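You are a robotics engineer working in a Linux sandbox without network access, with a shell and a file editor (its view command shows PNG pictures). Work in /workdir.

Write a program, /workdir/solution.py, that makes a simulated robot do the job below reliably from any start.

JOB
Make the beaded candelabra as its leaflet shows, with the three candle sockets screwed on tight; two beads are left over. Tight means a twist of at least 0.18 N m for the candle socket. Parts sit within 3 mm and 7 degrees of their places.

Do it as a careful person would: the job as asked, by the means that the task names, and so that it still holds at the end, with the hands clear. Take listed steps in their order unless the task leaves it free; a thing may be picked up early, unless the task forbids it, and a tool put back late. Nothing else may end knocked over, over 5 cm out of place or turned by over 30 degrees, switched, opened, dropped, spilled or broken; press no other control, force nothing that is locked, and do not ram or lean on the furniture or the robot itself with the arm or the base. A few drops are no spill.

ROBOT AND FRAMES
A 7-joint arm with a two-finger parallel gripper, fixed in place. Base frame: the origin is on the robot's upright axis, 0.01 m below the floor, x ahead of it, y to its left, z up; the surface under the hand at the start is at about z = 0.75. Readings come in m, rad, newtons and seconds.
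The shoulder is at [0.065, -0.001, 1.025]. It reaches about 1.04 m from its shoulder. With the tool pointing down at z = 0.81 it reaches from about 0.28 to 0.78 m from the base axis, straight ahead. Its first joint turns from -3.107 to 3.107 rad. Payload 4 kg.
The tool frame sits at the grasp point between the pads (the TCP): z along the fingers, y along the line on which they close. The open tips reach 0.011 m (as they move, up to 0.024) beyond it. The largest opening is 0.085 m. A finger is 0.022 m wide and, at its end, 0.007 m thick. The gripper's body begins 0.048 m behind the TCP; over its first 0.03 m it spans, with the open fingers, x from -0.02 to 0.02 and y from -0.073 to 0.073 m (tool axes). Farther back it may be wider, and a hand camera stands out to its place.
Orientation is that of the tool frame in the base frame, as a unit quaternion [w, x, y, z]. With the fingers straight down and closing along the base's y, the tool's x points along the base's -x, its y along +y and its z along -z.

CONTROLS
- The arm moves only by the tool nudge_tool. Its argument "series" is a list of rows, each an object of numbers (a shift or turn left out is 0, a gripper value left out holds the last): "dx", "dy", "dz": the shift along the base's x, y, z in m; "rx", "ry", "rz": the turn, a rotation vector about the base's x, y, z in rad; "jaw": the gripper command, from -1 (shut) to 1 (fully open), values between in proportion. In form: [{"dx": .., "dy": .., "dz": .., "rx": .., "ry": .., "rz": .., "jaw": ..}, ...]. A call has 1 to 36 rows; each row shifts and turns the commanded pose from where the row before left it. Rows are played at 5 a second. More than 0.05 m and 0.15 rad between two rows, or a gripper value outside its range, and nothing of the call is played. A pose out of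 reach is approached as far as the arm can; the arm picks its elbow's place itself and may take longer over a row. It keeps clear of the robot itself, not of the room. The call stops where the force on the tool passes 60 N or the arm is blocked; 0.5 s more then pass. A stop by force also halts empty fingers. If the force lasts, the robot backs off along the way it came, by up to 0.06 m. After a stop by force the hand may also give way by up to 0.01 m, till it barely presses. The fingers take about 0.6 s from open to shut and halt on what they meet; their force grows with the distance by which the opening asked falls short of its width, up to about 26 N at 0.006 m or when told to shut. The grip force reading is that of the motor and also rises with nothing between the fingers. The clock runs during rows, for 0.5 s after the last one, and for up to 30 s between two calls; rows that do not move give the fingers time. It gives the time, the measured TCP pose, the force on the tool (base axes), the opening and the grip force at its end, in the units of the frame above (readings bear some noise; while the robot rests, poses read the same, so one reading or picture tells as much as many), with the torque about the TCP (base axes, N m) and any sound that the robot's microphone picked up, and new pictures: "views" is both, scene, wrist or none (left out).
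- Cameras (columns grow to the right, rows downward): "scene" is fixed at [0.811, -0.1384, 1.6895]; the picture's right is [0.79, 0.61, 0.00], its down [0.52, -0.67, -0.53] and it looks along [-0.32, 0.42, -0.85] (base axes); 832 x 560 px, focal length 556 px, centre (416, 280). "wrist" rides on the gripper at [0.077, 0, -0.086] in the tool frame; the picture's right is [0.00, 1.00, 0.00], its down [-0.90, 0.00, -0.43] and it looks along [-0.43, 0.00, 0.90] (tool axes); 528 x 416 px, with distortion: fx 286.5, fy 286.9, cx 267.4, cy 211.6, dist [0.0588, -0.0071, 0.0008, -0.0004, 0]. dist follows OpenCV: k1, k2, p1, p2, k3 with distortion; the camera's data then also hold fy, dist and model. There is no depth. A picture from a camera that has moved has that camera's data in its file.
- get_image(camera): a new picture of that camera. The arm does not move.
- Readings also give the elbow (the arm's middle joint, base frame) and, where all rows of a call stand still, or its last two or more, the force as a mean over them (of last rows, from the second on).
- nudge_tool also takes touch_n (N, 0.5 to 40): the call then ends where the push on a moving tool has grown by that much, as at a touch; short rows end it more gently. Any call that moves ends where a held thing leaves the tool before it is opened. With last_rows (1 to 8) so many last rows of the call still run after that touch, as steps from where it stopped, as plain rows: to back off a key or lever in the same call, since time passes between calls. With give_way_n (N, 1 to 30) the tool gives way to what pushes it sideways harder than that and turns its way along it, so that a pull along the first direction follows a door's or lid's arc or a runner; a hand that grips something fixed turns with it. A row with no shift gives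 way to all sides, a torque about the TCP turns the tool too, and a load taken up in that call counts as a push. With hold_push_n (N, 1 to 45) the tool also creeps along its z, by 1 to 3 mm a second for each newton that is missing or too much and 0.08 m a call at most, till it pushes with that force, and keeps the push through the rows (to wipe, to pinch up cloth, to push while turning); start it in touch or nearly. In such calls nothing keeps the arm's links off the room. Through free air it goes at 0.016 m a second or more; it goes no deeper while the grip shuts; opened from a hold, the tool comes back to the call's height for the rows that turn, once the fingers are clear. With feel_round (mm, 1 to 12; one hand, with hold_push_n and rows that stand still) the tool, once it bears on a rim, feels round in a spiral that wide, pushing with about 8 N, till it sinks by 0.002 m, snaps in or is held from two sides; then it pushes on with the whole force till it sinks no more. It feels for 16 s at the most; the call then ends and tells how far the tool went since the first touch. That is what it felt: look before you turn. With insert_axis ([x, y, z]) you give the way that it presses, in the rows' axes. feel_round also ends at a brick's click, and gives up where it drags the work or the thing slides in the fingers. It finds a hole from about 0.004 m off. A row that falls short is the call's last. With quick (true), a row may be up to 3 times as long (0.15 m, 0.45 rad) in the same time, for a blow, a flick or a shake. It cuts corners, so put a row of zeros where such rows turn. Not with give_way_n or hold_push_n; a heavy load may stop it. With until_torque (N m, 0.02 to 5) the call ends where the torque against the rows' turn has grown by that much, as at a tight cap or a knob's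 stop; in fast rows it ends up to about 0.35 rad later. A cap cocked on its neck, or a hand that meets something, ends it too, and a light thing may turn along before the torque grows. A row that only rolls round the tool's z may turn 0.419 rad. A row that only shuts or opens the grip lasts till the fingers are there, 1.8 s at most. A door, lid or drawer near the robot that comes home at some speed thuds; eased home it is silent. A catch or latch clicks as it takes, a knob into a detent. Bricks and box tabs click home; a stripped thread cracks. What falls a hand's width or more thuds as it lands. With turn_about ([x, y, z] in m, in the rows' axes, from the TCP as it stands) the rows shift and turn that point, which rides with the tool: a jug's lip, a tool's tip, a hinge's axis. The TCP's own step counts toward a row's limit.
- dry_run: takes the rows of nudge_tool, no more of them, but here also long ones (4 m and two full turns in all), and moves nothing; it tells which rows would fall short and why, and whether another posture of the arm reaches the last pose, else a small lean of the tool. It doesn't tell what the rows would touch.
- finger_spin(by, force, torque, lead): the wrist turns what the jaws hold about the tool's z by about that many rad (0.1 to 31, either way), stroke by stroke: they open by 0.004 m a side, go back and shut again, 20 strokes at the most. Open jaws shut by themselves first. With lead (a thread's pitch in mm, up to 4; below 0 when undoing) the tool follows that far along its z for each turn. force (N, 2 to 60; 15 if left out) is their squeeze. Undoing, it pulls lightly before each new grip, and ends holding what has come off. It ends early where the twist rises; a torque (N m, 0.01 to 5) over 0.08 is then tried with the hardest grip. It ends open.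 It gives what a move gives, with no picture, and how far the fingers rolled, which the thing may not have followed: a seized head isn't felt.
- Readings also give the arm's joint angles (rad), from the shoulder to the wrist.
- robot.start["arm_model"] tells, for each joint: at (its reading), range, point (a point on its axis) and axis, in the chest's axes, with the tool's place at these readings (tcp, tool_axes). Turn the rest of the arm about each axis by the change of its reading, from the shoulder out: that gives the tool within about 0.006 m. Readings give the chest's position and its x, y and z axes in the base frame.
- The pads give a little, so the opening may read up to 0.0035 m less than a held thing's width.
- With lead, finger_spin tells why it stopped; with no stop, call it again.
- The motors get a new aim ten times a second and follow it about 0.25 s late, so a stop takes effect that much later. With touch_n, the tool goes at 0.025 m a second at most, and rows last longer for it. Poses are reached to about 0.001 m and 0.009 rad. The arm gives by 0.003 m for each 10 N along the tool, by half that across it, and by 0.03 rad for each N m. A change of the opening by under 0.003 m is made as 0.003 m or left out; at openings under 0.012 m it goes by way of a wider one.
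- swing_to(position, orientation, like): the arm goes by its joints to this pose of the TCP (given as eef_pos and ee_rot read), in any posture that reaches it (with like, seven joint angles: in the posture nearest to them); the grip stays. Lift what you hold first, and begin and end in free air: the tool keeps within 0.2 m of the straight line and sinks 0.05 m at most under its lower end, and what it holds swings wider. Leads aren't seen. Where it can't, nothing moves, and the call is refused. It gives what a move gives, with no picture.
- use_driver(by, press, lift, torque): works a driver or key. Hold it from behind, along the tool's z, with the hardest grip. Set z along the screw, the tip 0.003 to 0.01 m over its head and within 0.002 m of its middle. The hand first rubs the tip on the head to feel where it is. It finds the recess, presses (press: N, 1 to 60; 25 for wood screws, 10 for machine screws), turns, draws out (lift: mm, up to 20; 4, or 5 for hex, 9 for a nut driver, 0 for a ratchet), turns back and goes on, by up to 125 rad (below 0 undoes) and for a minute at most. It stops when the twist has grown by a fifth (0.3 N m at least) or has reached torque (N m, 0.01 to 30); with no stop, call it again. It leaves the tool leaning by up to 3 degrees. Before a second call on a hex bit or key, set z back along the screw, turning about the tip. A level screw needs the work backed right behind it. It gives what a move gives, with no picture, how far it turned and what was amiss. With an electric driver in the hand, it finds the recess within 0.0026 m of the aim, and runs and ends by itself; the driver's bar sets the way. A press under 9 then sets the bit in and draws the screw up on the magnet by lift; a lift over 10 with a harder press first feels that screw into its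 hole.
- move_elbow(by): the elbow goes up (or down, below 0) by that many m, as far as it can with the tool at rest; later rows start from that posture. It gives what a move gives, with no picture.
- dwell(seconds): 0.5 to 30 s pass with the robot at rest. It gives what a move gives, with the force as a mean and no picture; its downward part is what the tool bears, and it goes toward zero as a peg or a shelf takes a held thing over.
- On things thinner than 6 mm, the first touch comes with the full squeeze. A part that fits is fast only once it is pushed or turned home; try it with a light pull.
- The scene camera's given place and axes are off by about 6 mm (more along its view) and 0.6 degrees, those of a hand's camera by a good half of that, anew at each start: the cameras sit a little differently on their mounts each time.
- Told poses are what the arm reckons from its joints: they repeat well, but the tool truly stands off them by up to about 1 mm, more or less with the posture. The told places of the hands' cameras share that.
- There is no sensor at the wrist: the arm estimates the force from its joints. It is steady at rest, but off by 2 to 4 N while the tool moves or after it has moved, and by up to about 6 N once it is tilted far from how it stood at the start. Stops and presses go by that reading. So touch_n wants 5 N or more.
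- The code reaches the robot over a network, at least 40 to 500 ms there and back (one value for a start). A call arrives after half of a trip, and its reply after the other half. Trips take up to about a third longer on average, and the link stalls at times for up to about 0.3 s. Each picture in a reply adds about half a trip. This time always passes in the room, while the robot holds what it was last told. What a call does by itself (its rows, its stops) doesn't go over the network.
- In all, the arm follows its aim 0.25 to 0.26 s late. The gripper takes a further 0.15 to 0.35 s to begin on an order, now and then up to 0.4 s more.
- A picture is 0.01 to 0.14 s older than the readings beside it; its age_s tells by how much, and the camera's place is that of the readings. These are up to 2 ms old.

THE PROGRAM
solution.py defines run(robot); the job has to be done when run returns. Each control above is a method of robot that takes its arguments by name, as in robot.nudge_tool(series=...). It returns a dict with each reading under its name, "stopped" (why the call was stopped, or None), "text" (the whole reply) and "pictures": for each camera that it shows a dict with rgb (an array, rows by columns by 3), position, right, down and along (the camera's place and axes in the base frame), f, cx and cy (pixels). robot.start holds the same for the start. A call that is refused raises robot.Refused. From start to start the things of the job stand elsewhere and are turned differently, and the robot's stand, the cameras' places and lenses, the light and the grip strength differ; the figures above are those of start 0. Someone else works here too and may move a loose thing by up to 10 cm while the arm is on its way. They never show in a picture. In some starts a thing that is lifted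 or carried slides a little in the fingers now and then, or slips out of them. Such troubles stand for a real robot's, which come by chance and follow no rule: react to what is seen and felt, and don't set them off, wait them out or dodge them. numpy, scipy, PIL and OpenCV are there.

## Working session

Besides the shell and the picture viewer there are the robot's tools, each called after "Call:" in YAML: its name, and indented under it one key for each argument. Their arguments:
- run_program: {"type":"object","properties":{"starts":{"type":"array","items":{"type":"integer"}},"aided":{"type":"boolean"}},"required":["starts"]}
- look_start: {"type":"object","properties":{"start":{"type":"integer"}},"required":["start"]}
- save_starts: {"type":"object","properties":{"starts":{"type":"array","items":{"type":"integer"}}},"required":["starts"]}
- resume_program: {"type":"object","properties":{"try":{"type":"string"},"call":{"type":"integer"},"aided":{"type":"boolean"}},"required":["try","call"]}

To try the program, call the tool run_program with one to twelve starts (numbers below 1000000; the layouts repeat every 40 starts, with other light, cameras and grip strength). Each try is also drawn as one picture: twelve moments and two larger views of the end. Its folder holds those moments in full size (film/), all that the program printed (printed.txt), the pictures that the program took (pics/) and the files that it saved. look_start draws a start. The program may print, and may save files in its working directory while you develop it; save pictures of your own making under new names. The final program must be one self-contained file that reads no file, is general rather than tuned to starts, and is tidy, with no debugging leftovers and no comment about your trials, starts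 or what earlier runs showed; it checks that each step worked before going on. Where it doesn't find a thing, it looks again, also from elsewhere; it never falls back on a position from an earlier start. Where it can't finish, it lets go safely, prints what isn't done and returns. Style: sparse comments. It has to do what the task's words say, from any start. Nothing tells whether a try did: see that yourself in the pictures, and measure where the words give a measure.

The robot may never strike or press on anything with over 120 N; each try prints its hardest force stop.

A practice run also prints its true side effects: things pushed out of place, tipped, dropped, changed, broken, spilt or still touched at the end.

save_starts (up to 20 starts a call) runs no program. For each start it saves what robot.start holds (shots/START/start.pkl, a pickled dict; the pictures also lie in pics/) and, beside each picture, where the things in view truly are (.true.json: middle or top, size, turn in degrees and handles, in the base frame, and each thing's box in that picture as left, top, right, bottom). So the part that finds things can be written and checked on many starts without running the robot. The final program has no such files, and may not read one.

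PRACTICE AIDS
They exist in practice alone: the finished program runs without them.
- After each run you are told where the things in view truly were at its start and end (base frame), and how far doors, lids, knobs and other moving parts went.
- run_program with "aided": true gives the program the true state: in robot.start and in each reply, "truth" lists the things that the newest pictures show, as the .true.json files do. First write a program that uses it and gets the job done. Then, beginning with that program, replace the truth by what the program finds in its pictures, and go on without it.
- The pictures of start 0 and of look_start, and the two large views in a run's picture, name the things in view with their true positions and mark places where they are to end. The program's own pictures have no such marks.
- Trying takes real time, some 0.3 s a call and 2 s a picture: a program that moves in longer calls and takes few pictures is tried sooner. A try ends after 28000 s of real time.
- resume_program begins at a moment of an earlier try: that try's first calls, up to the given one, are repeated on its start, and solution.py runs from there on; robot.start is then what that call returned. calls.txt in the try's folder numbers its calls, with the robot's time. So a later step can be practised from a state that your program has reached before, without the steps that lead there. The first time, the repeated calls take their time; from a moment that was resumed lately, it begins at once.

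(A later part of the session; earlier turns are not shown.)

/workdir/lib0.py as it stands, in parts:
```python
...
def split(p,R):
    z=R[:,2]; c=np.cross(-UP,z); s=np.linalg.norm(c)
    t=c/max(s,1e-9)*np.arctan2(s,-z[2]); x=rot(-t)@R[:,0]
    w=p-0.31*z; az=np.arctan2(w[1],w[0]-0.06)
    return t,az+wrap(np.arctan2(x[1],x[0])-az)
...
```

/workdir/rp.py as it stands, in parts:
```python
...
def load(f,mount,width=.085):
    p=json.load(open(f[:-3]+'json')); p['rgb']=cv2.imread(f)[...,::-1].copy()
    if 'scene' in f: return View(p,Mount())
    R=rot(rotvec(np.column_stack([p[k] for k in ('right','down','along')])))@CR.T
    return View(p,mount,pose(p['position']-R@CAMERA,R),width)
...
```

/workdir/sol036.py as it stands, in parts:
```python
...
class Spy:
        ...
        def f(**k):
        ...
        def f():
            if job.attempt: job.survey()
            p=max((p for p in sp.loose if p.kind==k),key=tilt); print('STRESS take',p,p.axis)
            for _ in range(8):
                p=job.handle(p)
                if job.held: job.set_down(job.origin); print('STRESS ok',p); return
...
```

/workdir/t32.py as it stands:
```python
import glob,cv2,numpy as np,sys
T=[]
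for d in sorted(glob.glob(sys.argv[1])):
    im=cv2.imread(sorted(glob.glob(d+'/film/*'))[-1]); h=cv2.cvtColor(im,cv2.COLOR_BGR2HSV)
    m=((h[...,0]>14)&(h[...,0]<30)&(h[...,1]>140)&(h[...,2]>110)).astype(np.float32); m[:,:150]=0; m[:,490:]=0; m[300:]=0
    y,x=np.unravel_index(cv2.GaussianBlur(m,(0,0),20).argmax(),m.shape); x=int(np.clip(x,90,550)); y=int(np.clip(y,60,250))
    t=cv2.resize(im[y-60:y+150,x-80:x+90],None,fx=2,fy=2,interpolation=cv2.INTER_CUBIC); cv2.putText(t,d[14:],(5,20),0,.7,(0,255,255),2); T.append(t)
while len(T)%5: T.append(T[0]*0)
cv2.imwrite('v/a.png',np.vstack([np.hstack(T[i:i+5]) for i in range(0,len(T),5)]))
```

View /workdir/v/a.png

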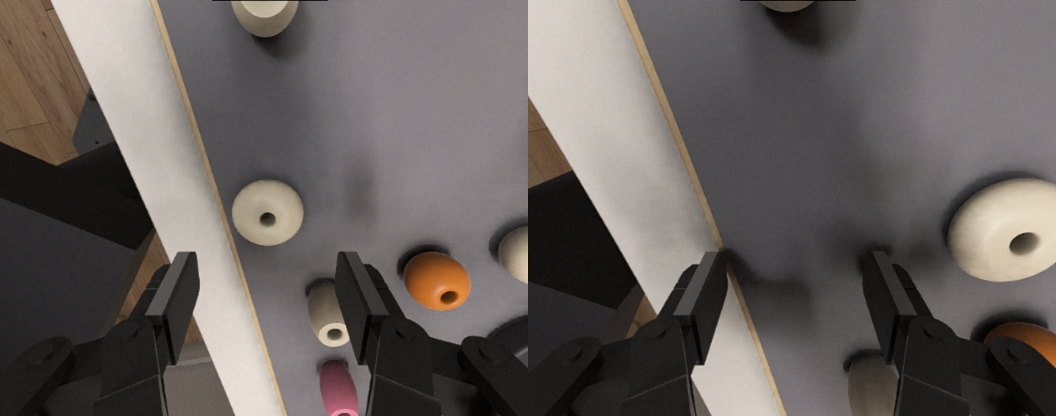

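Call:
run_program:
  starts: [5033,5075,5119,5140,5164,5223,5247,5314,5341,5370,5426,5477]
  aided: false

```text
start 5033: the program ran to its end; ended at 1795 s after 779 calls; force stops 0; side effects: none; picture: runs/037_start5033/film.png
truly, at the start (base frame, m): teal saucer bead middle [0.489, 0.205, 0.751], turned -84.0 degrees; pink ball bead middle [0.557, 0.073, 0.758], turned -173.0 degrees; cream barrel bead middle [0.336, 0.187, 0.761], turned -84.0 degrees; drip pan middle [0.66, -0.373, 0.748], turned -151.0 degrees; purple barrel bead middle [0.382, 0.224, 0.761], turned 124.0 degrees; cream saucer bead middle [0.326, 0.13, 0.751], turned 25.0 degrees; teal ball bead middle [0.573, 0.135, 0.758], turned -84.0 degrees; pink saucer bead middle [0.481, 0.136, 0.751], turned -120.0 degrees; cream ball bead middle [0.505, 0.053, 0.758], turned -84.0 degrees; drip pan middle [0.42, -0.504, 0.748], turned -54.0 degrees; teal saucer bead middle [0.398, 0.137, 0.751], turned -47.0 degrees; pink ball bead middle [0.565, 0.212, 0.758], turned -84.0 degrees; cream barrel bead middle [0.363, 0.006, 0.761], turned -94.0 degrees; drip pan middle [0.362, -0.337, 0.748], turned 175.0 degrees; candle socket middle [0.519, -0.345, 0.756], turned -128.0 degrees; candle socket middle [0.424, -0.222, 0.756], turned 42.0 degrees
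truly, at the end (base frame, m): teal saucer bead middle [0.539, -0.212, 0.773], turned 136.0 degrees; pink ball bead middle [0.522, -0.044, 0.797], turned 96.0 degrees; cream barrel bead middle [0.539, -0.212, 0.832], turned -107.0 degrees; drip pan middle [0.53, -0.128, 0.906], turned 143.0 degrees; purple barrel bead middle [0.53, -0.128, 0.783], turned -2.0 degrees; cream saucer bead middle [0.531, -0.127, 0.811], turned 64.0 degrees; teal ball bead middle [0.531, -0.127, 0.835], turned -76.0 degrees; pink saucer bead middle [0.53, -0.128, 0.86], turned 119.0 degrees; cream ball bead middle [0.53, -0.128, 0.884], turned -77.0 degrees; drip pan middle [0.54, -0.212, 0.857], turned -90.0 degrees; teal saucer bead middle [0.521, -0.043, 0.773], turned -49.0 degrees; pink ball bead middle [0.539, -0.212, 0.797], turned 165.0 degrees; cream barrel bead middle [0.522, -0.044, 0.832], turned -86.0 degrees; drip pan middle [0.522, -0.043, 0.857], turned -121.0 degrees; candle socket middle [0.539, -0.212, 0.875], turned -175.0 degrees; candle socket middle [0.521, -0.043, 0.875], turned 169.0 degrees
Trying again: the pink saucer is no longer where it was
The candelabra is built.

start 5075: the program ran to its end; ended at 2117 s after 1337 calls; force stops 0; side effects: none; picture: runs/037_start5075/film.png
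truly, at the start (base frame, m): teal saucer bead middle [0.176, 0.594, 0.765], turned -45.0 degrees; pink ball bead middle [0.339, 0.541, 0.772], turned -45.0 degrees; cream barrel bead middle [0.096, 0.497, 0.775], turned -67.0 degrees; drip pan middle [0.615, 0.281, 0.762], turned -50.0 degrees; purple barrel bead middle [0.122, 0.541, 0.775], turned -45.0 degrees; cream saucer bead middle [0.118, 0.432, 0.765], turned -45.0 degrees; teal ball bead middle [0.285, 0.593, 0.772], turned -45.0 degrees; pink saucer bead middle [0.23, 0.542, 0.765], turned -45.0 degrees; cream ball bead middle [0.298, 0.513, 0.772], turned -132.0 degrees; drip pan middle [0.499, -0.011, 0.762], turned 26.0 degrees; teal saucer bead middle [0.174, 0.484, 0.765], turned -45.0 degrees; pink ball bead middle [0.231, 0.648, 0.772], turned -45.0 degrees; cream barrel bead middle [0.192, 0.388, 0.775], turned -38.0 degrees; drip pan middle [0.556, 0.194, 0.762], turned -27.0 degrees; candle socket middle [0.46, 0.076, 0.77], turned -44.0 degrees; candle socket middle [0.321, 0.231, 0.77], turned -4.0 degrees
truly, at the end (base frame, m): teal saucer bead middle [0.474, 0.299, 0.787], turned -82.0 degrees; pink ball bead middle [0.358, 0.424, 0.811], turned 38.0 degrees; cream barrel bead middle [0.473, 0.299, 0.846], turned 139.0 degrees; drip pan middle [0.416, 0.362, 0.92], turned 60.0 degrees; purple barrel bead middle [0.417, 0.361, 0.797], turned 36.0 degrees; cream saucer bead middle [0.416, 0.362, 0.825], turned -95.0 degrees; teal ball bead middle [0.416, 0.361, 0.849], turned 28.0 degrees; pink saucer bead middle [0.416, 0.361, 0.874], turned -91.0 degrees; cream ball bead middle [0.416, 0.361, 0.898], turned -61.0 degrees; drip pan middle [0.359, 0.424, 0.871], turned 54.0 degrees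; teal saucer bead middle [0.358, 0.424, 0.787], turned -96.0 degrees; pink ball bead middle [0.474, 0.298, 0.811], turned 178.0 degrees; cream barrel bead middle [0.358, 0.424, 0.846], turned 33.0 degrees; drip pan middle [0.474, 0.299, 0.871], turned 3.0 degrees; candle socket middle [0.474, 0.299, 0.889], turned -155.0 degrees; candle socket middle [0.359, 0.424, 0.889], turned 51.0 degrees
The candelabra is built.

start 5119: the program ran to its end; ended at 2747 s after 1318 calls; force stops 0; side effects: none; picture: runs/037_start5119/film.png
truly, at the start (base frame, m): teal saucer bead middle [0.525, 0.216, 0.763], turned 74.0 degrees; pink ball bead middle [0.571, 0.071, 0.77], turned 76.0 degrees; cream barrel bead middle [0.355, 0.235, 0.773], turned -127.0 degrees; drip pan middle [0.383, -0.325, 0.76], turned 71.0 degrees; purple barrel bead middle [0.442, 0.241, 0.773], turned -109.0 degrees; cream saucer bead middle [0.36, 0.108, 0.763], turned -112.0 degrees; teal ball bead middle [0.593, 0.139, 0.77], turned -86.0 degrees; pink saucer bead middle [0.518, 0.137, 0.763], turned -86.0 degrees; cream ball bead middle [0.505, 0.042, 0.77], turned 40.0 degrees; drip pan middle [0.618, -0.487, 0.76], turned 147.0 degrees; teal saucer bead middle [0.438, 0.13, 0.763], turned -86.0 degrees; pink ball bead middle [0.588, 0.216, 0.77], turned -86.0 degrees; cream barrel bead middle [0.368, 0.052, 0.773], turned -86.0 degrees; drip pan middle [0.475, -0.309, 0.76], turned -62.0 degrees; candle socket middle [0.645, -0.261, 0.768], turned -149.0 degrees; candle socket middle [0.656, -0.407, 0.768], turned 176.0 degrees
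truly, at the end (base frame, m): teal saucer bead middle [0.542, -0.207, 0.785], turned 59.0 degrees; pink ball bead middle [0.535, -0.036, 0.809], turned -44.0 degrees; cream barrel bead middle [0.542, -0.206, 0.844], turned -154.0 degrees; drip pan middle [0.535, -0.037, 0.869], turned 123.0 degrees; purple barrel bead middle [0.539, -0.121, 0.795], turned -129.0 degrees; cream saucer bead middle [0.539, -0.121, 0.823], turned 127.0 degrees; teal ball bead middle [0.539, -0.121, 0.847], turned 165.0 degrees; pink saucer bead middle [0.538, -0.122, 0.872], turned 170.0 degrees; cream ball bead middle [0.539, -0.121, 0.896], turned 31.0 degrees; drip pan middle [0.539, -0.122, 0.918], turned 138.0 degrees; teal saucer bead middle [0.535, -0.036, 0.785], turned -76.0 degrees; pink ball bead middle [0.543, -0.207, 0.809], turned 147.0 degrees; cream barrel bead middle [0.535, -0.036, 0.844], turned -81.0 degrees; drip pan middle [0.542, -0.206, 0.869], turned -15.0 degrees; candle socket middle [0.535, -0.036, 0.887], turned 60.0 degrees; candle socket middle [0.539, -0.121, 0.936], turned -179.0 degrees
Trying again: stopped in row 5: the held thing left the tool; the commanded pose is now the measured one
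The candelabra is built.

start 5140: the program ran to its end; ended at 2035 s after 985 calls; force stops 0; side effects: none; picture: runs/037_start5140/film.png
truly, at the start (base frame, m): teal saucer bead middle [0.491, 0.192, 0.757], turned -149.0 degrees; pink ball bead middle [0.595, 0.033, 0.764], turned -85.0 degrees; cream barrel bead middle [0.352, 0.143, 0.767], turned -82.0 degrees; drip pan middle [0.617, -0.331, 0.754], turned -74.0 degrees; purple barrel bead middle [0.396, 0.201, 0.767], turned -30.0 degrees; cream saucer bead middle [0.355, 0.089, 0.757], turned -85.0 degrees; teal ball bead middle [0.586, 0.107, 0.764], turned -85.0 degrees; pink saucer bead middle [0.495, 0.107, 0.757], turned -177.0 degrees; cream ball bead middle [0.533, 0.025, 0.764], turned -139.0 degrees; drip pan middle [0.547, -0.5, 0.754], turned -152.0 degrees; teal saucer bead middle [0.432, 0.094, 0.757], turned -85.0 degrees; pink ball bead middle [0.58, 0.184, 0.764], turned -85.0 degrees; cream barrel bead middle [0.39, 0.012, 0.767], turned -176.0 degrees; drip pan middle [0.429, -0.334, 0.754], turned -10.0 degrees; candle socket middle [0.708, -0.392, 0.752], turned -18.0 degrees; candle socket middle [0.366, -0.235, 0.762], turned 103.0 degrees
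truly, at the end (base frame, m): teal saucer bead middle [0.442, 0.125, 0.779], turned -12.0 degrees; pink ball bead middle [0.577, 0.023, 0.803], turned 41.0 degrees; cream barrel bead middle [0.577, 0.023, 0.838], turned 151.0 degrees; drip pan middle [0.441, 0.124, 0.863], turned -157.0 degrees; purple barrel bead middle [0.51, 0.073, 0.789], turned -167.0 degrees; cream saucer bead middle [0.51, 0.073, 0.817], turned 45.0 degrees; teal ball bead middle [0.51, 0.073, 0.841], turned 41.0 degrees; pink saucer bead middle [0.51, 0.074, 0.866], turned -62.0 degrees; cream ball bead middle [0.509, 0.074, 0.89], turned -10.0 degrees; drip pan middle [0.509, 0.074, 0.912], turned 134.0 degrees; teal saucer bead middle [0.578, 0.023, 0.779], turned 124.0 degrees; pink ball bead middle [0.441, 0.124, 0.803], turned 27.0 degrees; cream barrel bead middle [0.441, 0.124, 0.838], turned -27.0 degrees; drip pan middle [0.577, 0.023, 0.863], turned -82.0 degrees; candle socket middle [0.509, 0.074, 0.93], turned 86.0 degrees; candle socket middle [0.578, 0.023, 0.881], turned 138.0 degrees
Trying again: the teal saucer is no longer where it was
Trying again: the arm fell short
Trying again: the arm fell short
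Trying again: stopped in row 14: the held thing left the tool; the commanded pose is now the measured one
The candelabra is built.

start 5164: the program ran to its end; ended at 2374 s after 1470 calls; force stops 0; side effects: none; picture: runs/037_start5164/film.png
truly, at the start (base frame, m): teal saucer bead middle [0.306, 0.608, 0.755], turned 130.0 degrees; pink ball bead middle [0.454, 0.545, 0.762], turned -46.0 degrees; cream barrel bead middle [0.181, 0.493, 0.765], turned -46.0 degrees; drip pan middle [0.647, 0.365, 0.752], turned 33.0 degrees; purple barrel bead middle [0.195, 0.554, 0.765], turned -135.0 degrees; cream saucer bead middle [0.231, 0.439, 0.755], turned -46.0 degrees; teal ball bead middle [0.394, 0.584, 0.762], turned 13.0 degrees; pink saucer bead middle [0.345, 0.548, 0.755], turned -46.0 degrees; cream ball bead middle [0.397, 0.491, 0.762], turned -46.0 degrees; drip pan middle [0.61, 0.053, 0.752], turned -136.0 degrees; teal saucer bead middle [0.288, 0.491, 0.755], turned -46.0 degrees; pink ball bead middle [0.338, 0.663, 0.762], turned 123.0 degrees; cream barrel bead middle [0.292, 0.403, 0.765], turned -113.0 degrees; drip pan middle [0.622, 0.173, 0.752], turned -70.0 degrees; candle socket middle [0.46, 0.185, 0.76], turned -137.0 degrees; candle socket middle [0.595, 0.415, 0.76], turned 117.0 degrees
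truly, at the end (base frame, m): teal saucer bead middle [0.572, 0.324, 0.777], turned 38.0 degrees; pink ball bead middle [0.454, 0.447, 0.801], turned 91.0 degrees; cream barrel bead middle [0.572, 0.325, 0.836], turned -75.0 degrees; drip pan middle [0.454, 0.448, 0.861], turned 159.0 degrees; purple barrel bead middle [0.513, 0.386, 0.787], turned -138.0 degrees; cream saucer bead middle [0.514, 0.386, 0.815], turned -57.0 degrees; teal ball bead middle [0.513, 0.386, 0.839], turned -7.0 degrees; pink saucer bead middle [0.513, 0.386, 0.864], turned -53.0 degrees; cream ball bead middle [0.512, 0.386, 0.888], turned -164.0 degrees; drip pan middle [0.572, 0.325, 0.861], turned -95.0 degrees; teal saucer bead middle [0.454, 0.447, 0.777], turned -78.0 degrees; pink ball bead middle [0.572, 0.324, 0.801], turned 145.0 degrees; cream barrel bead middle [0.454, 0.447, 0.836], turned -21.0 degrees; drip pan middle [0.513, 0.386, 0.91], turned -34.0 degrees; candle socket middle [0.454, 0.447, 0.879], turned 73.0 degrees; candle socket middle [0.572, 0.325, 0.879], turned -51.0 degrees
Trying again: stopped in row 6: the held thing left the tool; the commanded pose is now the measured one
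Trying again: the gold socket has slid in the fingers
The candelabra is built.

start 5223: the program ran to its end; ended at 1814 s after 739 calls; force stops 0; side effects: none; picture: runs/037_start5223/film.png
truly, at the start (base frame, m): teal saucer bead middle [0.495, 0.22, 0.764], turned -86.0 degrees; pink ball bead middle [0.584, 0.073, 0.772], turned -86.0 degrees; cream barrel bead middle [0.341, 0.208, 0.775], turned -86.0 degrees; drip pan middle [0.655, -0.377, 0.762], turned 168.0 degrees; purple barrel bead middle [0.401, 0.229, 0.775], turned 99.0 degrees; cream saucer bead middle [0.327, 0.148, 0.764], turned -123.0 degrees; teal ball bead middle [0.577, 0.148, 0.772], turned -86.0 degrees; pink saucer bead middle [0.517, 0.157, 0.764], turned 29.0 degrees; cream ball bead middle [0.506, 0.068, 0.772], turned -86.0 degrees; drip pan middle [0.391, -0.506, 0.758], turned 146.0 degrees; teal saucer bead middle [0.422, 0.138, 0.764], turned -86.0 degrees; pink ball bead middle [0.556, 0.226, 0.772], turned -145.0 degrees; cream barrel bead middle [0.33, 0.03, 0.775], turned -20.0 degrees; drip pan middle [0.461, -0.348, 0.762], turned 74.0 degrees; candle socket middle [0.366, -0.122, 0.77], turned -22.0 degrees; candle socket middle [0.453, -0.255, 0.77], turned 152.0 degrees
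truly, at the end (base frame, m): teal saucer bead middle [0.528, -0.199, 0.786], turned -94.0 degrees; pink ball bead middle [0.519, -0.029, 0.811], turned -78.0 degrees; cream barrel bead middle [0.529, -0.199, 0.846], turned 141.0 degrees; drip pan middle [0.524, -0.114, 0.92], turned -147.0 degrees; purple barrel bead middle [0.524, -0.114, 0.797], turned 72.0 degrees; cream saucer bead middle [0.523, -0.114, 0.824], turned 96.0 degrees; teal ball bead middle [0.523, -0.114, 0.849], turned -75.0 degrees; pink saucer bead middle [0.524, -0.114, 0.873], turned -85.0 degrees; cream ball bead middle [0.523, -0.113, 0.898], turned -79.0 degrees; drip pan middle [0.529, -0.199, 0.871], turned 148.0 degrees; teal saucer bead middle [0.519, -0.029, 0.786], turned 152.0 degrees; pink ball bead middle [0.529, -0.199, 0.811], turned 95.0 degrees; cream barrel bead middle [0.519, -0.029, 0.846], turned 59.0 degrees; drip pan middle [0.519, -0.029, 0.871], turned 17.0 degrees; candle socket middle [0.519, -0.029, 0.888], turned -171.0 degrees; candle socket middle [0.529, -0.199, 0.888], turned 154.0 degrees
The candelabra is built.

start 5247: the program ran to its end; ended at 1873 s after 834 calls; force stops 0; side effects: none; picture: runs/037_start5247/film.png
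truly, at the start (base frame, m): teal saucer bead middle [0.182, 0.669, 0.755], turned -156.0 degrees; pink ball bead middle [0.37, 0.602, 0.762], turned -43.0 degrees; cream barrel bead middle [0.116, 0.528, 0.765], turned -129.0 degrees; drip pan middle [0.561, 0.457, 0.752], turned -43.0 degrees; purple barrel bead middle [0.139, 0.571, 0.765], turned -124.0 degrees; cream saucer bead middle [0.153, 0.485, 0.755], turned -43.0 degrees; teal ball bead middle [0.314, 0.652, 0.762], turned -43.0 degrees; pink saucer bead middle [0.261, 0.6, 0.755], turned -43.0 degrees; cream ball bead middle [0.297, 0.539, 0.762], turned 20.0 degrees; drip pan middle [0.765, 0.246, 0.752], turned -4.0 degrees; teal saucer bead middle [0.207, 0.54, 0.755], turned -43.0 degrees; pink ball bead middle [0.261, 0.684, 0.762], turned 152.0 degrees; cream barrel bead middle [0.211, 0.412, 0.765], turned 104.0 degrees; drip pan middle [0.4, 0.265, 0.752], turned -154.0 degrees; candle socket middle [0.489, 0.232, 0.76], turned 152.0 degrees; candle socket middle [0.312, 0.339, 0.76], turned -45.0 degrees
truly, at the end (base frame, m): teal saucer bead middle [0.515, 0.366, 0.777], turned -174.0 degrees; pink ball bead middle [0.394, 0.485, 0.801], turned 51.0 degrees; cream barrel bead middle [0.515, 0.366, 0.836], turned 93.0 degrees; drip pan middle [0.516, 0.366, 0.861], turned -41.0 degrees; purple barrel bead middle [0.454, 0.425, 0.787], turned -68.0 degrees; cream saucer bead middle [0.454, 0.425, 0.815], turned -89.0 degrees; teal ball bead middle [0.455, 0.425, 0.839], turned -85.0 degrees; pink saucer bead middle [0.454, 0.426, 0.863], turned -91.0 degrees; cream ball bead middle [0.454, 0.426, 0.888], turned 88.0 degrees; drip pan middle [0.454, 0.425, 0.91], turned 170.0 degrees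; teal saucer bead middle [0.393, 0.485, 0.777], turned -96.0 degrees; pink ball bead middle [0.515, 0.366, 0.801], turned -36.0 degrees; cream barrel bead middle [0.393, 0.485, 0.836], turned 67.0 degrees; drip pan middle [0.393, 0.485, 0.861], turned -44.0 degrees; candle socket middle [0.454, 0.425, 0.927], turned 35.0 degrees; candle socket middle [0.393, 0.485, 0.878], turned -86.0 degrees
Trying again: stopped in row 6: the held thing left the tool; the commanded pose is now the measured one
The candelabra is built.

start 5314: the program ran to its end; ended at 1587 s after 768 calls; force stops 0; side effects: none; picture: runs/037_start5314/film.png
truly, at the start (base frame, m): teal saucer bead middle [0.498, 0.19, 0.76], turned 94.0 degrees; pink ball bead middle [0.549, 0.053, 0.768], turned 85.0 degrees; cream barrel bead middle [0.335, 0.224, 0.771], turned -122.0 degrees; drip pan middle [0.604, -0.334, 0.758], turned 168.0 degrees; purple barrel bead middle [0.412, 0.198, 0.771], turned -151.0 degrees; cream saucer bead middle [0.361, 0.123, 0.76], turned -92.0 degrees; teal ball bead middle [0.593, 0.114, 0.768], turned -92.0 degrees; pink saucer bead middle [0.518, 0.119, 0.76], turned -92.0 degrees; cream ball bead middle [0.492, 0.027, 0.768], turned -120.0 degrees; drip pan middle [0.441, -0.468, 0.758], turned -156.0 degrees; teal saucer bead middle [0.429, 0.134, 0.76], turned 165.0 degrees; pink ball bead middle [0.578, 0.224, 0.768], turned 61.0 degrees; cream barrel bead middle [0.37, 0.018, 0.771], turned 109.0 degrees; drip pan middle [0.496, -0.322, 0.758], turned -8.0 degrees; candle socket middle [0.339, -0.342, 0.766], turned 103.0 degrees; candle socket middle [0.409, -0.265, 0.766], turned 90.0 degrees
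truly, at the end (base frame, m): teal saucer bead middle [0.513, -0.225, 0.782], turned 74.0 degrees; pink ball bead middle [0.52, -0.056, 0.807], turned -17.0 degrees; cream barrel bead middle [0.513, -0.225, 0.842], turned 96.0 degrees; drip pan middle [0.516, -0.14, 0.916], turned 91.0 degrees; purple barrel bead middle [0.516, -0.141, 0.793], turned 79.0 degrees; cream saucer bead middle [0.517, -0.141, 0.82], turned -111.0 degrees; teal ball bead middle [0.516, -0.141, 0.845], turned 156.0 degrees; pink saucer bead middle [0.516, -0.14, 0.869], turned 145.0 degrees; cream ball bead middle [0.516, -0.14, 0.894], turned -133.0 degrees; drip pan middle [0.514, -0.225, 0.867], turned -96.0 degrees; teal saucer bead middle [0.519, -0.056, 0.782], turned 18.0 degrees; pink ball bead middle [0.513, -0.225, 0.807], turned 55.0 degrees; cream barrel bead middle [0.519, -0.055, 0.842], turned 110.0 degrees; drip pan middle [0.519, -0.055, 0.867], turned 33.0 degrees; candle socket middle [0.519, -0.055, 0.884], turned 134.0 degrees; candle socket middle [0.513, -0.225, 0.884], turned 150.0 degrees
Trying again: stopped in row 6: the held thing left the tool; the commanded pose is now the measured one
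The candelabra is built.

start 5341: the program ran to its end; ended at 2609 s after 1458 calls; force stops 0; side effects: none; picture: runs/037_start5341/film.png
truly, at the start (base frame, m): teal saucer bead middle [0.317, 0.559, 0.756], turned -51.0 degrees; pink ball bead middle [0.474, 0.491, 0.764], turned -51.0 degrees; cream barrel bead middle [0.174, 0.467, 0.767], turned 144.0 degrees; drip pan middle [0.404, 0.184, 0.754], turned -93.0 degrees; purple barrel bead middle [0.283, 0.523, 0.767], turned 117.0 degrees; cream saucer bead middle [0.244, 0.403, 0.756], turned -51.0 degrees; teal ball bead middle [0.423, 0.527, 0.764], turned -61.0 degrees; pink saucer bead middle [0.366, 0.502, 0.756], turned -51.0 degrees; cream ball bead middle [0.413, 0.441, 0.764], turned -51.0 degrees; drip pan middle [0.786, 0.024, 0.751], turned -73.0 degrees; teal saucer bead middle [0.305, 0.45, 0.756], turned -51.0 degrees; pink ball bead middle [0.354, 0.612, 0.764], turned 128.0 degrees; cream barrel bead middle [0.262, 0.336, 0.767], turned -129.0 degrees; drip pan middle [0.621, 0.082, 0.754], turned 167.0 degrees; candle socket middle [0.572, 0.417, 0.761], turned -54.0 degrees; candle socket middle [0.537, 0.15, 0.761], turned -98.0 degrees
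truly, at the end (base frame, m): teal saucer bead middle [0.586, 0.238, 0.778], turned -73.0 degrees; pink ball bead middle [0.482, 0.372, 0.803], turned 44.0 degrees; cream barrel bead middle [0.586, 0.238, 0.837], turned -3.0 degrees; drip pan middle [0.482, 0.371, 0.862], turned 15.0 degrees; purple barrel bead middle [0.534, 0.305, 0.789], turned 80.0 degrees; cream saucer bead middle [0.534, 0.305, 0.816], turned 177.0 degrees; teal ball bead middle [0.535, 0.304, 0.841], turned -116.0 degrees; pink saucer bead middle [0.534, 0.305, 0.865], turned -65.0 degrees; cream ball bead middle [0.534, 0.305, 0.889], turned -169.0 degrees; drip pan middle [0.534, 0.304, 0.911], turned -69.0 degrees; teal saucer bead middle [0.481, 0.372, 0.778], turned -97.0 degrees; pink ball bead middle [0.586, 0.238, 0.803], turned 100.0 degrees; cream barrel bead middle [0.482, 0.372, 0.837], turned -56.0 degrees; drip pan middle [0.587, 0.238, 0.862], turned 88.0 degrees; candle socket middle [0.534, 0.305, 0.929], turned 25.0 degrees; candle socket middle [0.482, 0.372, 0.88], turned -62.0 degrees
Trying again: the pink saucer is no longer where it was
The candelabra is built.

start 5370: the program ran to its end; ended at 2361 s after 1395 calls; force stops 0; side effects: none; picture: runs/037_start5370/film.png
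truly, at the start (base frame, m): teal saucer bead middle [0.375, 0.522, 0.749], turned -149.0 degrees; pink ball bead middle [0.544, 0.461, 0.757], turned -50.0 degrees; cream barrel bead middle [0.291, 0.451, 0.76], turned 149.0 degrees; drip pan middle [0.827, 0.154, 0.747], turned 139.0 degrees; purple barrel bead middle [0.328, 0.478, 0.76], turned -50.0 degrees; cream saucer bead middle [0.256, 0.395, 0.749], turned 25.0 degrees; teal ball bead middle [0.509, 0.507, 0.757], turned 148.0 degrees; pink saucer bead middle [0.436, 0.471, 0.749], turned -50.0 degrees; cream ball bead middle [0.493, 0.439, 0.757], turned 50.0 degrees; drip pan middle [0.872, 0.02, 0.747], turned 106.0 degrees; teal saucer bead middle [0.375, 0.418, 0.749], turned -50.0 degrees; pink ball bead middle [0.445, 0.576, 0.757], turned -50.0 degrees; cream barrel bead middle [0.384, 0.312, 0.76], turned -145.0 degrees; drip pan middle [0.695, 0.072, 0.747], turned -139.0 degrees; candle socket middle [0.572, 0.033, 0.755], turned -21.0 degrees; candle socket middle [0.631, 0.05, 0.755], turned -9.0 degrees
truly, at the end (base frame, m): teal saucer bead middle [0.659, 0.209, 0.771], turned 98.0 degrees; pink ball bead middle [0.552, 0.341, 0.796], turned -41.0 degrees; cream barrel bead middle [0.659, 0.209, 0.831], turned 26.0 degrees; drip pan middle [0.659, 0.21, 0.856], turned 173.0 degrees; purple barrel bead middle [0.605, 0.275, 0.782], turned -76.0 degrees; cream saucer bead middle [0.606, 0.276, 0.809], turned -11.0 degrees; teal ball bead middle [0.606, 0.275, 0.834], turned 27.0 degrees; pink saucer bead middle [0.606, 0.275, 0.858], turned -168.0 degrees; cream ball bead middle [0.605, 0.275, 0.883], turned -61.0 degrees; drip pan middle [0.606, 0.275, 0.905], turned 64.0 degrees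; teal saucer bead middle [0.553, 0.341, 0.771], turned -159.0 degrees; pink ball bead middle [0.66, 0.209, 0.796], turned -57.0 degrees; cream barrel bead middle [0.553, 0.341, 0.831], turned 98.0 degrees; drip pan middle [0.552, 0.341, 0.856], turned 148.0 degrees; candle socket middle [0.552, 0.341, 0.873], turned -42.0 degrees; candle socket middle [0.659, 0.209, 0.873], turned -135.0 degrees
The candelabra is built.

start 5426: the program ran to its end; ended at 1487 s after 774 calls; force stops 0; side effects: none; picture: runs/037_start5426/film.png
truly, at the start (base frame, m): teal saucer bead middle [0.532, 0.26, 0.762], turned -94.0 degrees; pink ball bead middle [0.602, 0.113, 0.77], turned 20.0 degrees; cream barrel bead middle [0.378, 0.268, 0.773], turned -94.0 degrees; drip pan middle [0.543, -0.266, 0.76], turned 18.0 degrees; purple barrel bead middle [0.43, 0.245, 0.773], turned -12.0 degrees; cream saucer bead middle [0.345, 0.185, 0.762], turned -175.0 degrees; teal ball bead middle [0.598, 0.197, 0.77], turned -38.0 degrees; pink saucer bead middle [0.529, 0.185, 0.762], turned -94.0 degrees; cream ball bead middle [0.522, 0.108, 0.77], turned -94.0 degrees; drip pan middle [0.421, -0.346, 0.76], turned 89.0 degrees; teal saucer bead middle [0.449, 0.188, 0.762], turned -94.0 degrees; pink ball bead middle [0.609, 0.254, 0.77], turned -94.0 degrees; cream barrel bead middle [0.37, 0.12, 0.773], turned -94.0 degrees; drip pan middle [0.628, -0.383, 0.756], turned 141.0 degrees; candle socket middle [0.42, -0.227, 0.768], turned 34.0 degrees; candle socket middle [0.605, -0.164, 0.768], turned -96.0 degrees
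truly, at the end (base frame, m): teal saucer bead middle [0.511, -0.16, 0.784], turned 126.0 degrees; pink ball bead middle [0.522, 0.01, 0.809], turned 112.0 degrees; cream barrel bead middle [0.522, 0.01, 0.844], turned -36.0 degrees; drip pan middle [0.543, -0.266, 0.76], turned 18.0 degrees; purple barrel bead middle [0.516, -0.074, 0.795], turned -20.0 degrees; cream saucer bead middle [0.517, -0.074, 0.822], turned 54.0 degrees; teal ball bead middle [0.516, -0.075, 0.847], turned -44.0 degrees; pink saucer bead middle [0.529, 0.185, 0.762], turned -94.0 degrees; cream ball bead middle [0.523, 0.109, 0.77], turned -95.0 degrees; drip pan middle [0.421, -0.346, 0.76], turned 89.0 degrees; teal saucer bead middle [0.522, 0.01, 0.784], turned -25.0 degrees; pink ball bead middle [0.511, -0.159, 0.809], turned 129.0 degrees; cream barrel bead middle [0.497, 0.082, 0.767], turned 5.0 degrees; drip pan middle [0.628, -0.383, 0.756], turned 141.0 degrees; candle socket middle [0.422, -0.23, 0.767], turned -51.0 degrees; candle socket middle [0.511, -0.395, 0.772], turned 56.0 degrees
Trying again: the cream barrel is no longer where it was
Trying again: stopped in row 8: the held thing left the tool; the commanded pose is now the measured one
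Trying again: the cream barrel cannot be reached
Trying again: the cream barrel cannot be reached
Trying again: the cream barrel cannot be reached
Trying again: the cream barrel cannot be reached
Trying again: the cream barrel cannot be reached
Trying again: the cream barrel cannot be reached
Trying again: the cream barrel cannot be reached
Trying again: the cream barrel cannot be reached
Stopped: a step failed again and again. Not done: cream barrel on rod 3, pink saucer on rod 2, cream ball on rod 2, gold drip pan on rod 1, gold socket on rod 1, gold drip pan on rod 3, gold socket on rod 3, gold drip pan on rod 2, gold socket on rod 2.

start 5477: the program ran to its end; ended at 1951 s after 788 calls; force stops 0; side effects: none; picture: runs/037_start5477/film.png
truly, at the start (base frame, m): teal saucer bead middle [0.52, 0.216, 0.763], turned -94.0 degrees; pink ball bead middle [0.585, 0.048, 0.771], turned -68.0 degrees; cream barrel bead middle [0.365, 0.224, 0.774], turned -94.0 degrees; drip pan middle [0.578, -0.459, 0.761], turned 62.0 degrees; purple barrel bead middle [0.434, 0.219, 0.774], turned -124.0 degrees; cream saucer bead middle [0.347, 0.144, 0.763], turned 42.0 degrees; teal ball bead middle [0.591, 0.133, 0.771], turned -94.0 degrees; pink saucer bead middle [0.517, 0.141, 0.763], turned -94.0 degrees; cream ball bead middle [0.51, 0.064, 0.771], turned -94.0 degrees; drip pan middle [0.434, -0.505, 0.755], turned 134.0 degrees; teal saucer bead middle [0.436, 0.144, 0.763], turned -94.0 degrees; pink ball bead middle [0.596, 0.21, 0.771], turned -94.0 degrees; cream barrel bead middle [0.336, 0.072, 0.774], turned 69.0 degrees; drip pan middle [0.51, -0.326, 0.761], turned -54.0 degrees; candle socket middle [0.413, -0.255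, 0.769], turned -178.0 degrees; candle socket middle [0.331, -0.159, 0.769], turned -105.0 degrees
truly, at the end (base frame, m): teal saucer bead middle [0.498, -0.203, 0.785], turned 123.0 degrees; pink ball bead middle [0.511, -0.034, 0.81], turned 175.0 degrees; cream barrel bead middle [0.497, -0.202, 0.845], turned 127.0 degrees; drip pan middle [0.505, -0.118, 0.919], turned 110.0 degrees; purple barrel bead middle [0.504, -0.118, 0.796], turned -175.0 degrees; cream saucer bead middle [0.504, -0.118, 0.823], turned -76.0 degrees; teal ball bead middle [0.505, -0.118, 0.848], turned 136.0 degrees; pink saucer bead middle [0.504, -0.118, 0.872], turned -107.0 degrees; cream ball bead middle [0.504, -0.118, 0.897], turned 151.0 degrees; drip pan middle [0.498, -0.202, 0.87], turned -143.0 degrees; teal saucer bead middle [0.511, -0.033, 0.785], turned 131.0 degrees; pink ball bead middle [0.497, -0.203, 0.81], turned 138.0 degrees; cream barrel bead middle [0.511, -0.033, 0.845], turned -14.0 degrees; drip pan middle [0.511, -0.033, 0.87], turned -11.0 degrees; candle socket middle [0.498, -0.203, 0.887], turned 151.0 degrees; candle socket middle [0.511, -0.033, 0.887], turned -92.0 degrees
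Trying again: the gold socket is no longer where it was
The candelabra is built.
```

```bash
cd /workdir && cmp solution.py final_c.py && python t32.py 'runs/037*' && ls -d runs/037* | wc -l
```

```text
12
```

View /workdir/v/a.png

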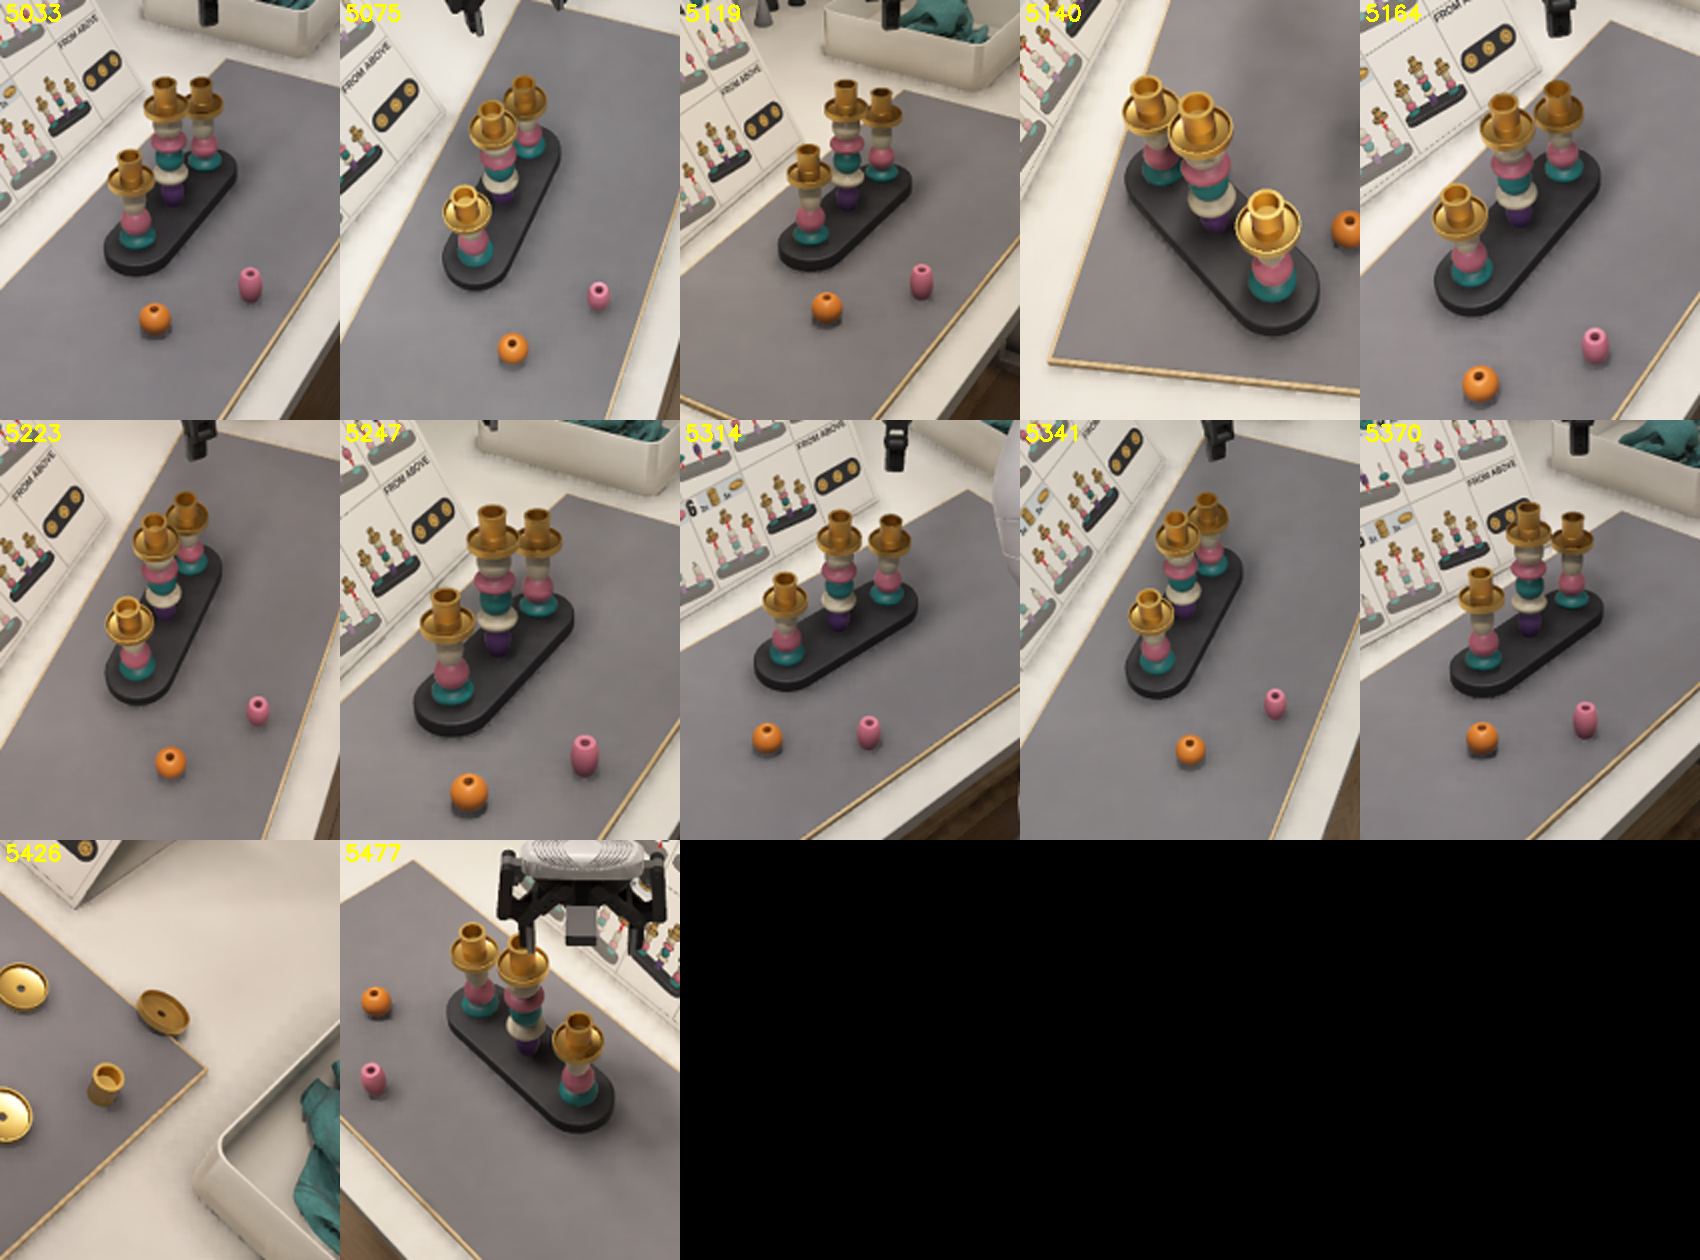

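```bash
cd /workdir && python - <<'EOF'
import numpy as np,glob,json,cv2
d='runs/037_start5140'
L=[l.split() for l in open(d+'/calls.txt')]
a=np.array([float(l[1]) for l in L]); na=[l[3] for l in L]; da=np.diff(a,prepend=0)
print([(i+1,na[i],a[i]) for i in range(len(na)) if na[i] not in('nudge_tool','move_elbow')])
print('long',[(i+1,a[i],round(da[i],1)) for i in range(len(na)) if da[i]>8 and na[i]=='nudge_tool'])
F=sorted(glob.glob(d+'/film/*')); print([f.split('/')[-1] for f in F])
T=[cv2.resize(cv2.imread(f),(480,300),interpolation=cv2.INTER_AREA) for f in F[:12]]
cv2.imwrite('v/a.png',np.vstack([np.hstack(T[i:i+4]) for i in (0,4,8)]))
EOF
```

```text
[(10, 'swing_to', np.float64(18.8)), (425, 'finger_spin', np.float64(851.9)), (426, 'finger_spin', np.float64(904.7)), (567, 'finger_spin', np.float64(1181.3)), (568, 'finger_spin', np.float64(1234.5)), (713, 'finger_spin', np.float64(1494.3)), (800, 'finger_spin', np.float64(1627.9)), (803, 'finger_spin', np.float64(1695.4)), (804, 'finger_spin', np.float64(1737.7))]
long [(36, np.float64(73.7), np.float64(11.6)), (51, np.float64(104.1), np.float64(12.2)), (155, np.float64(298.8), np.float64(17.1))]
['00_0s.png', '01_52s.png', '02_110s.png', '03_182s.png', '04_299s.png', '05_415s.png', '06_637s.png', '07_905s.png', '08_1181s.png', '09_1454s.png', '10_1738s.png', '11_2035s.png']
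```

View /workdir/v/a.png

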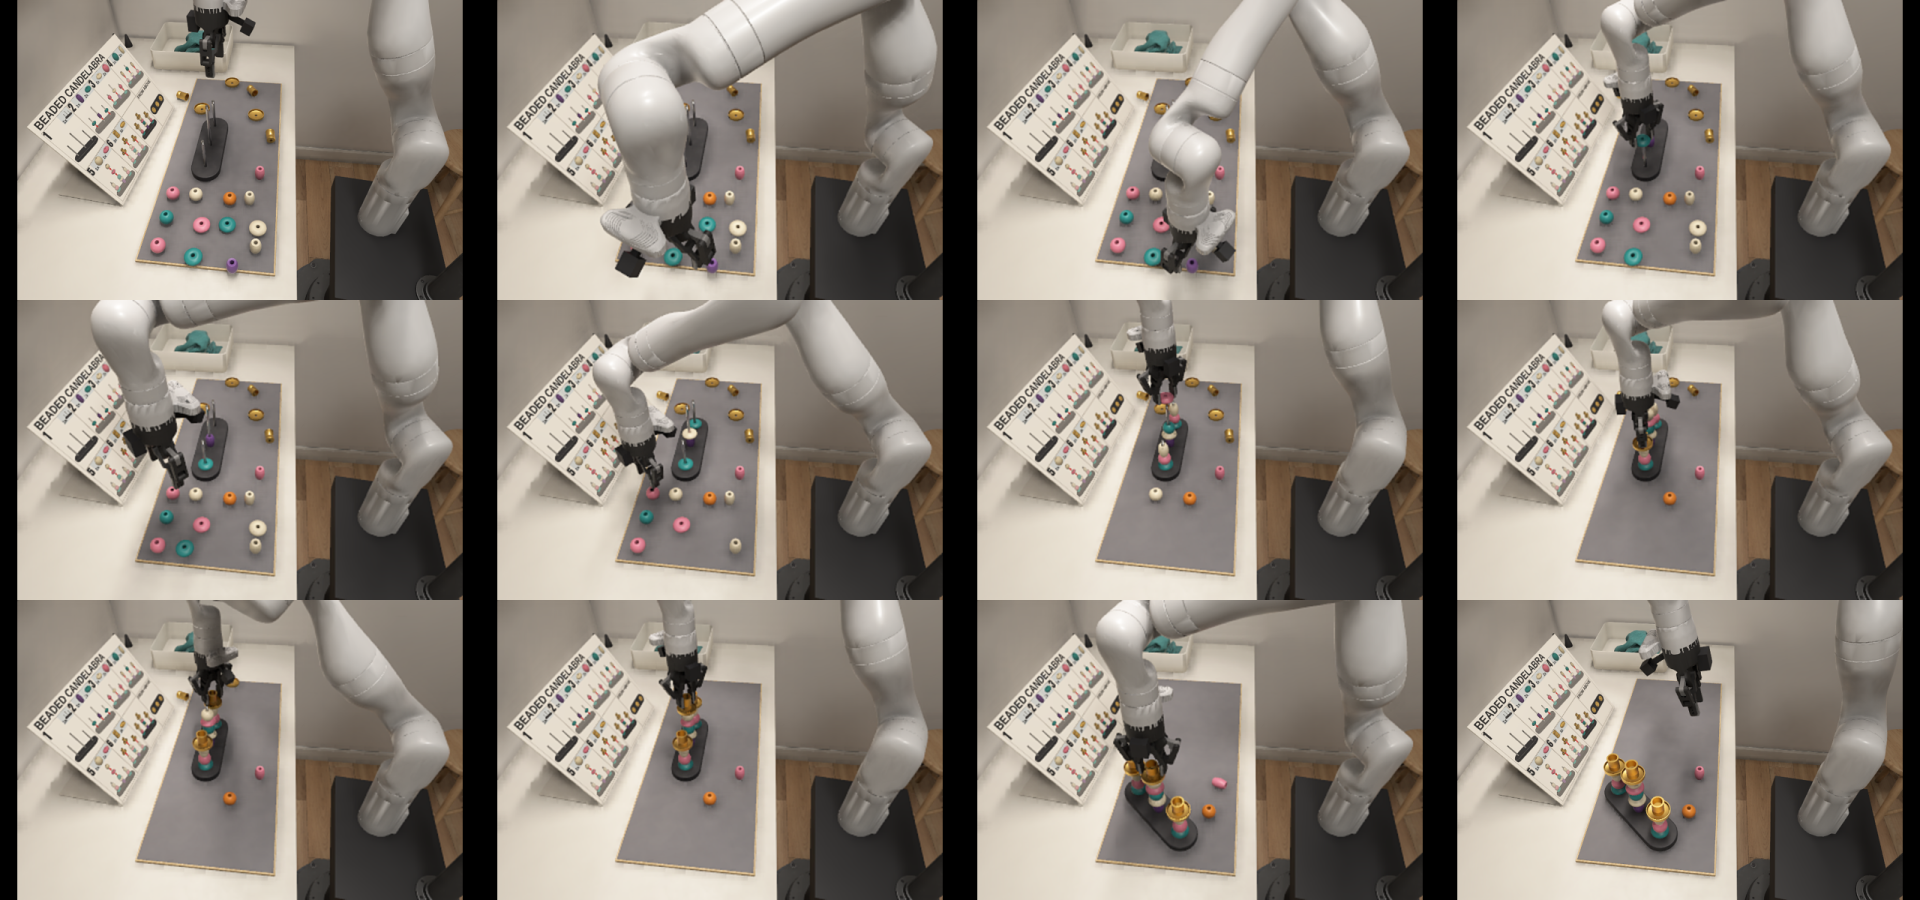

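```bash
cd /workdir && python - <<'EOF'
import numpy as np,glob,json,cv2
d='runs/037_start5140'
L=[l.split() for l in open(d+'/calls.txt')]
a=np.array([float(l[1]) for l in L]); na=[l[3] for l in L]; da=np.diff(a,prepend=0)
for s in range(560,830,30):
    print(s+1,a[s],' '.join(f"{na[i][0] if na[i]!='nudge_tool' else ''}{da[i]:.1f}" for i in range(s,s+30)))
pics={int(f.split('/')[-1].split('_')[0]):json.load(open(f)) for f in glob.glob(d+'/pics/*_wrist.json')}
K=sorted(pics); print(len(K))
print(' '.join(f"{k}:{','.join(str(int(round(100*x))) for x in pics[k]['position'])}" for k in K[-112:]))
EOF
```

```text
561 1107.9 1.8 0.8 4.5 0.8 1.1 2.6 f63.6 f53.2 3.0 3.0 1.2 0.8 0.8 0.8 0.8 0.8 0.7 0.8 0.9 0.8 0.8 0.8 0.8 0.8 0.8 0.7 0.8 0.8 0.8 0.8
591 1257.6 0.8 0.7 0.8 1.4 0.8 0.8 0.8 0.8 0.8 0.7 0.8 0.8 0.8 0.8 0.8 0.8 0.7 0.8 0.8 0.8 0.8 0.8 0.8 0.7 0.8 0.8 1.2 0.8 1.2 1.4
621 1285.0 2.6 0.8 1.1 1.0 1.1 0.8 3.1 2.8 0.8 1.1 0.8 1.0 0.8 3.2 3.0 2.2 0.8 1.2 3.1 2.8 0.8 1.3 2.9 0.8 1.7 0.8 6.5 1.8 0.8 1.1
651 1337.1 2.1 1.0 1.2 1.4 0.9 3.2 0.9 3.4 2.6 m1.1 0.8 2.1 3.3 2.6 0.8 1.1 2.4 0.8 1.9 3.8 m2.7 2.4 1.2 2.1 2.1 1.7 0.8 3.5 m1.5 2.6
681 1393.8 0.8 2.2 0.8 1.2 2.1 0.8 1.8 3.8 2.8 m1.4 2.2 1.1 2.2 3.0 2.8 m1.5 1.7 m1.6 0.7 3.2 2.7 m1.4 0.8 1.2 2.2 0.7 1.8 0.8 7.7 0.8
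711 1451.9 1.1 2.1 f40.3 0.8 m0.9 0.8 m0.9 0.8 m0.9 0.8 1.0 m0.9 0.8 m0.9 0.7 m0.9 0.8 0.9 m0.9 0.8 m0.9 0.9 m0.9 0.8 m0.9 0.8 m0.8 1.0 m0.9 0.8
741 1518.3 m0.8 0.8 m0.9 0.8 m0.9 0.8 3.0 m4.0 5.2 2.3 0.8 2.6 1.5 0.8 1.8 0.8 2.3 m1.6 1.4 m1.3 0.8 1.5 0.8 2.7 m1.2 0.8 3.5 2.0 0.8 2.5
771 1569.6 1.1 0.8 2.1 0.8 3.1 0.8 2.8 0.7 3.1 1.6 1.5 3.2 0.8 1.1 0.8 1.1 0.7 3.2 2.8 0.7 1.9 1.5 1.9 0.9 3.6 1.2 0.8 3.1 1.4 f10.3
801 1628.7 0.8 1.8 f64.9 f42.3 3.0 2.6 0.8 0.7 0.9 0.8 0.7 0.8 0.8 0.8 0.8 0.8 0.7 0.8 0.8 0.8 0.8 0.8 0.8 0.7 0.8 0.8 0.8 0.8 1.5 0.8
232
462:40,-30,93 465:40,-30,87 467:40,-30,87 469:59,-12,101 520:60,-18,108 522:59,-10,108 524:58,-1,108 528:48,-13,108 530:49,-21,108 533:50,-30,108 538:62,-25,92 543:62,-41,92 546:62,-41,86 548:62,-41,86 550:60,-29,100 556:60,-29,104 560:53,-54,90 565:36,-41,90 570:47,-47,94 573:48,-49,88 581:60,-36,90 585:38,-40,90 587:33,-41,85 591:37,-40,80 605:42,-40,93 609:57,-36,93 612:57,-36,87 614:57,-36,87 616:61,-29,101 676:60,-18,108 678:59,-10,108 680:58,-1,108 683:48,-13,108 685:49,-21,108 687:50,-30,108 691:56,-43,92 696:53,-57,92 699:53,-57,86 701:53,-57,86 704:60,-20,105 710:60,-20,109 712:71,-39,93 716:57,-35,86 720:70,-39,93 723:72,-40,88 733:60,-35,90 737:38,-41,90 739:32,-42,82 742:37,-41,78 755:42,-40,93 759:57,-36,93 762:57,-36,87 764:57,-36,87 766:60,-20,106 809:48,8,116 812:50,-16,116 814:52,-40,116 819:53,-51,112 821:48,-57,113 824:28,-45,108 827:62,-26,114 830:43,-5,113 832:60,7,106 834:47,33,106 836:30,19,110 839:53,-26,110 841:57,10,108 843:50,15,108 845:43,20,108 848:45,5,108 850:52,0,108 852:59,-5,108 903:57,10,108 905:50,15,108 907:43,20,108 910:45,5,108 912:52,0,108 914:59,-5,108 916:48,-8,90 920:32,0,92 924:44,-7,92 927:44,-7,86 935:51,-3,92 938:45,-21,90 940:44,-26,82 943:45,-22,78 952:47,8,116 955:50,-16,116 957:52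,-40,116 962:53,-50,112 964:48,-57,113 967:28,-45,108 970:62,-26,114 973:43,-5,113 975:60,7,106 977:47,33,106 979:30,19,110 982:53,-26,109 986:59,-18,90 989:43,-2,90 995:55,-14,93 998:55,-14,87 1006:59,-5,90 1009:41,-18,90 1011:38,-21,85 1014:40,-19,80 1027:44,-15,93 1030:54,-5,93 1033:54,-5,87 1035:54,-5,87 1042:31,-11,93 1046:49,-8,91
```

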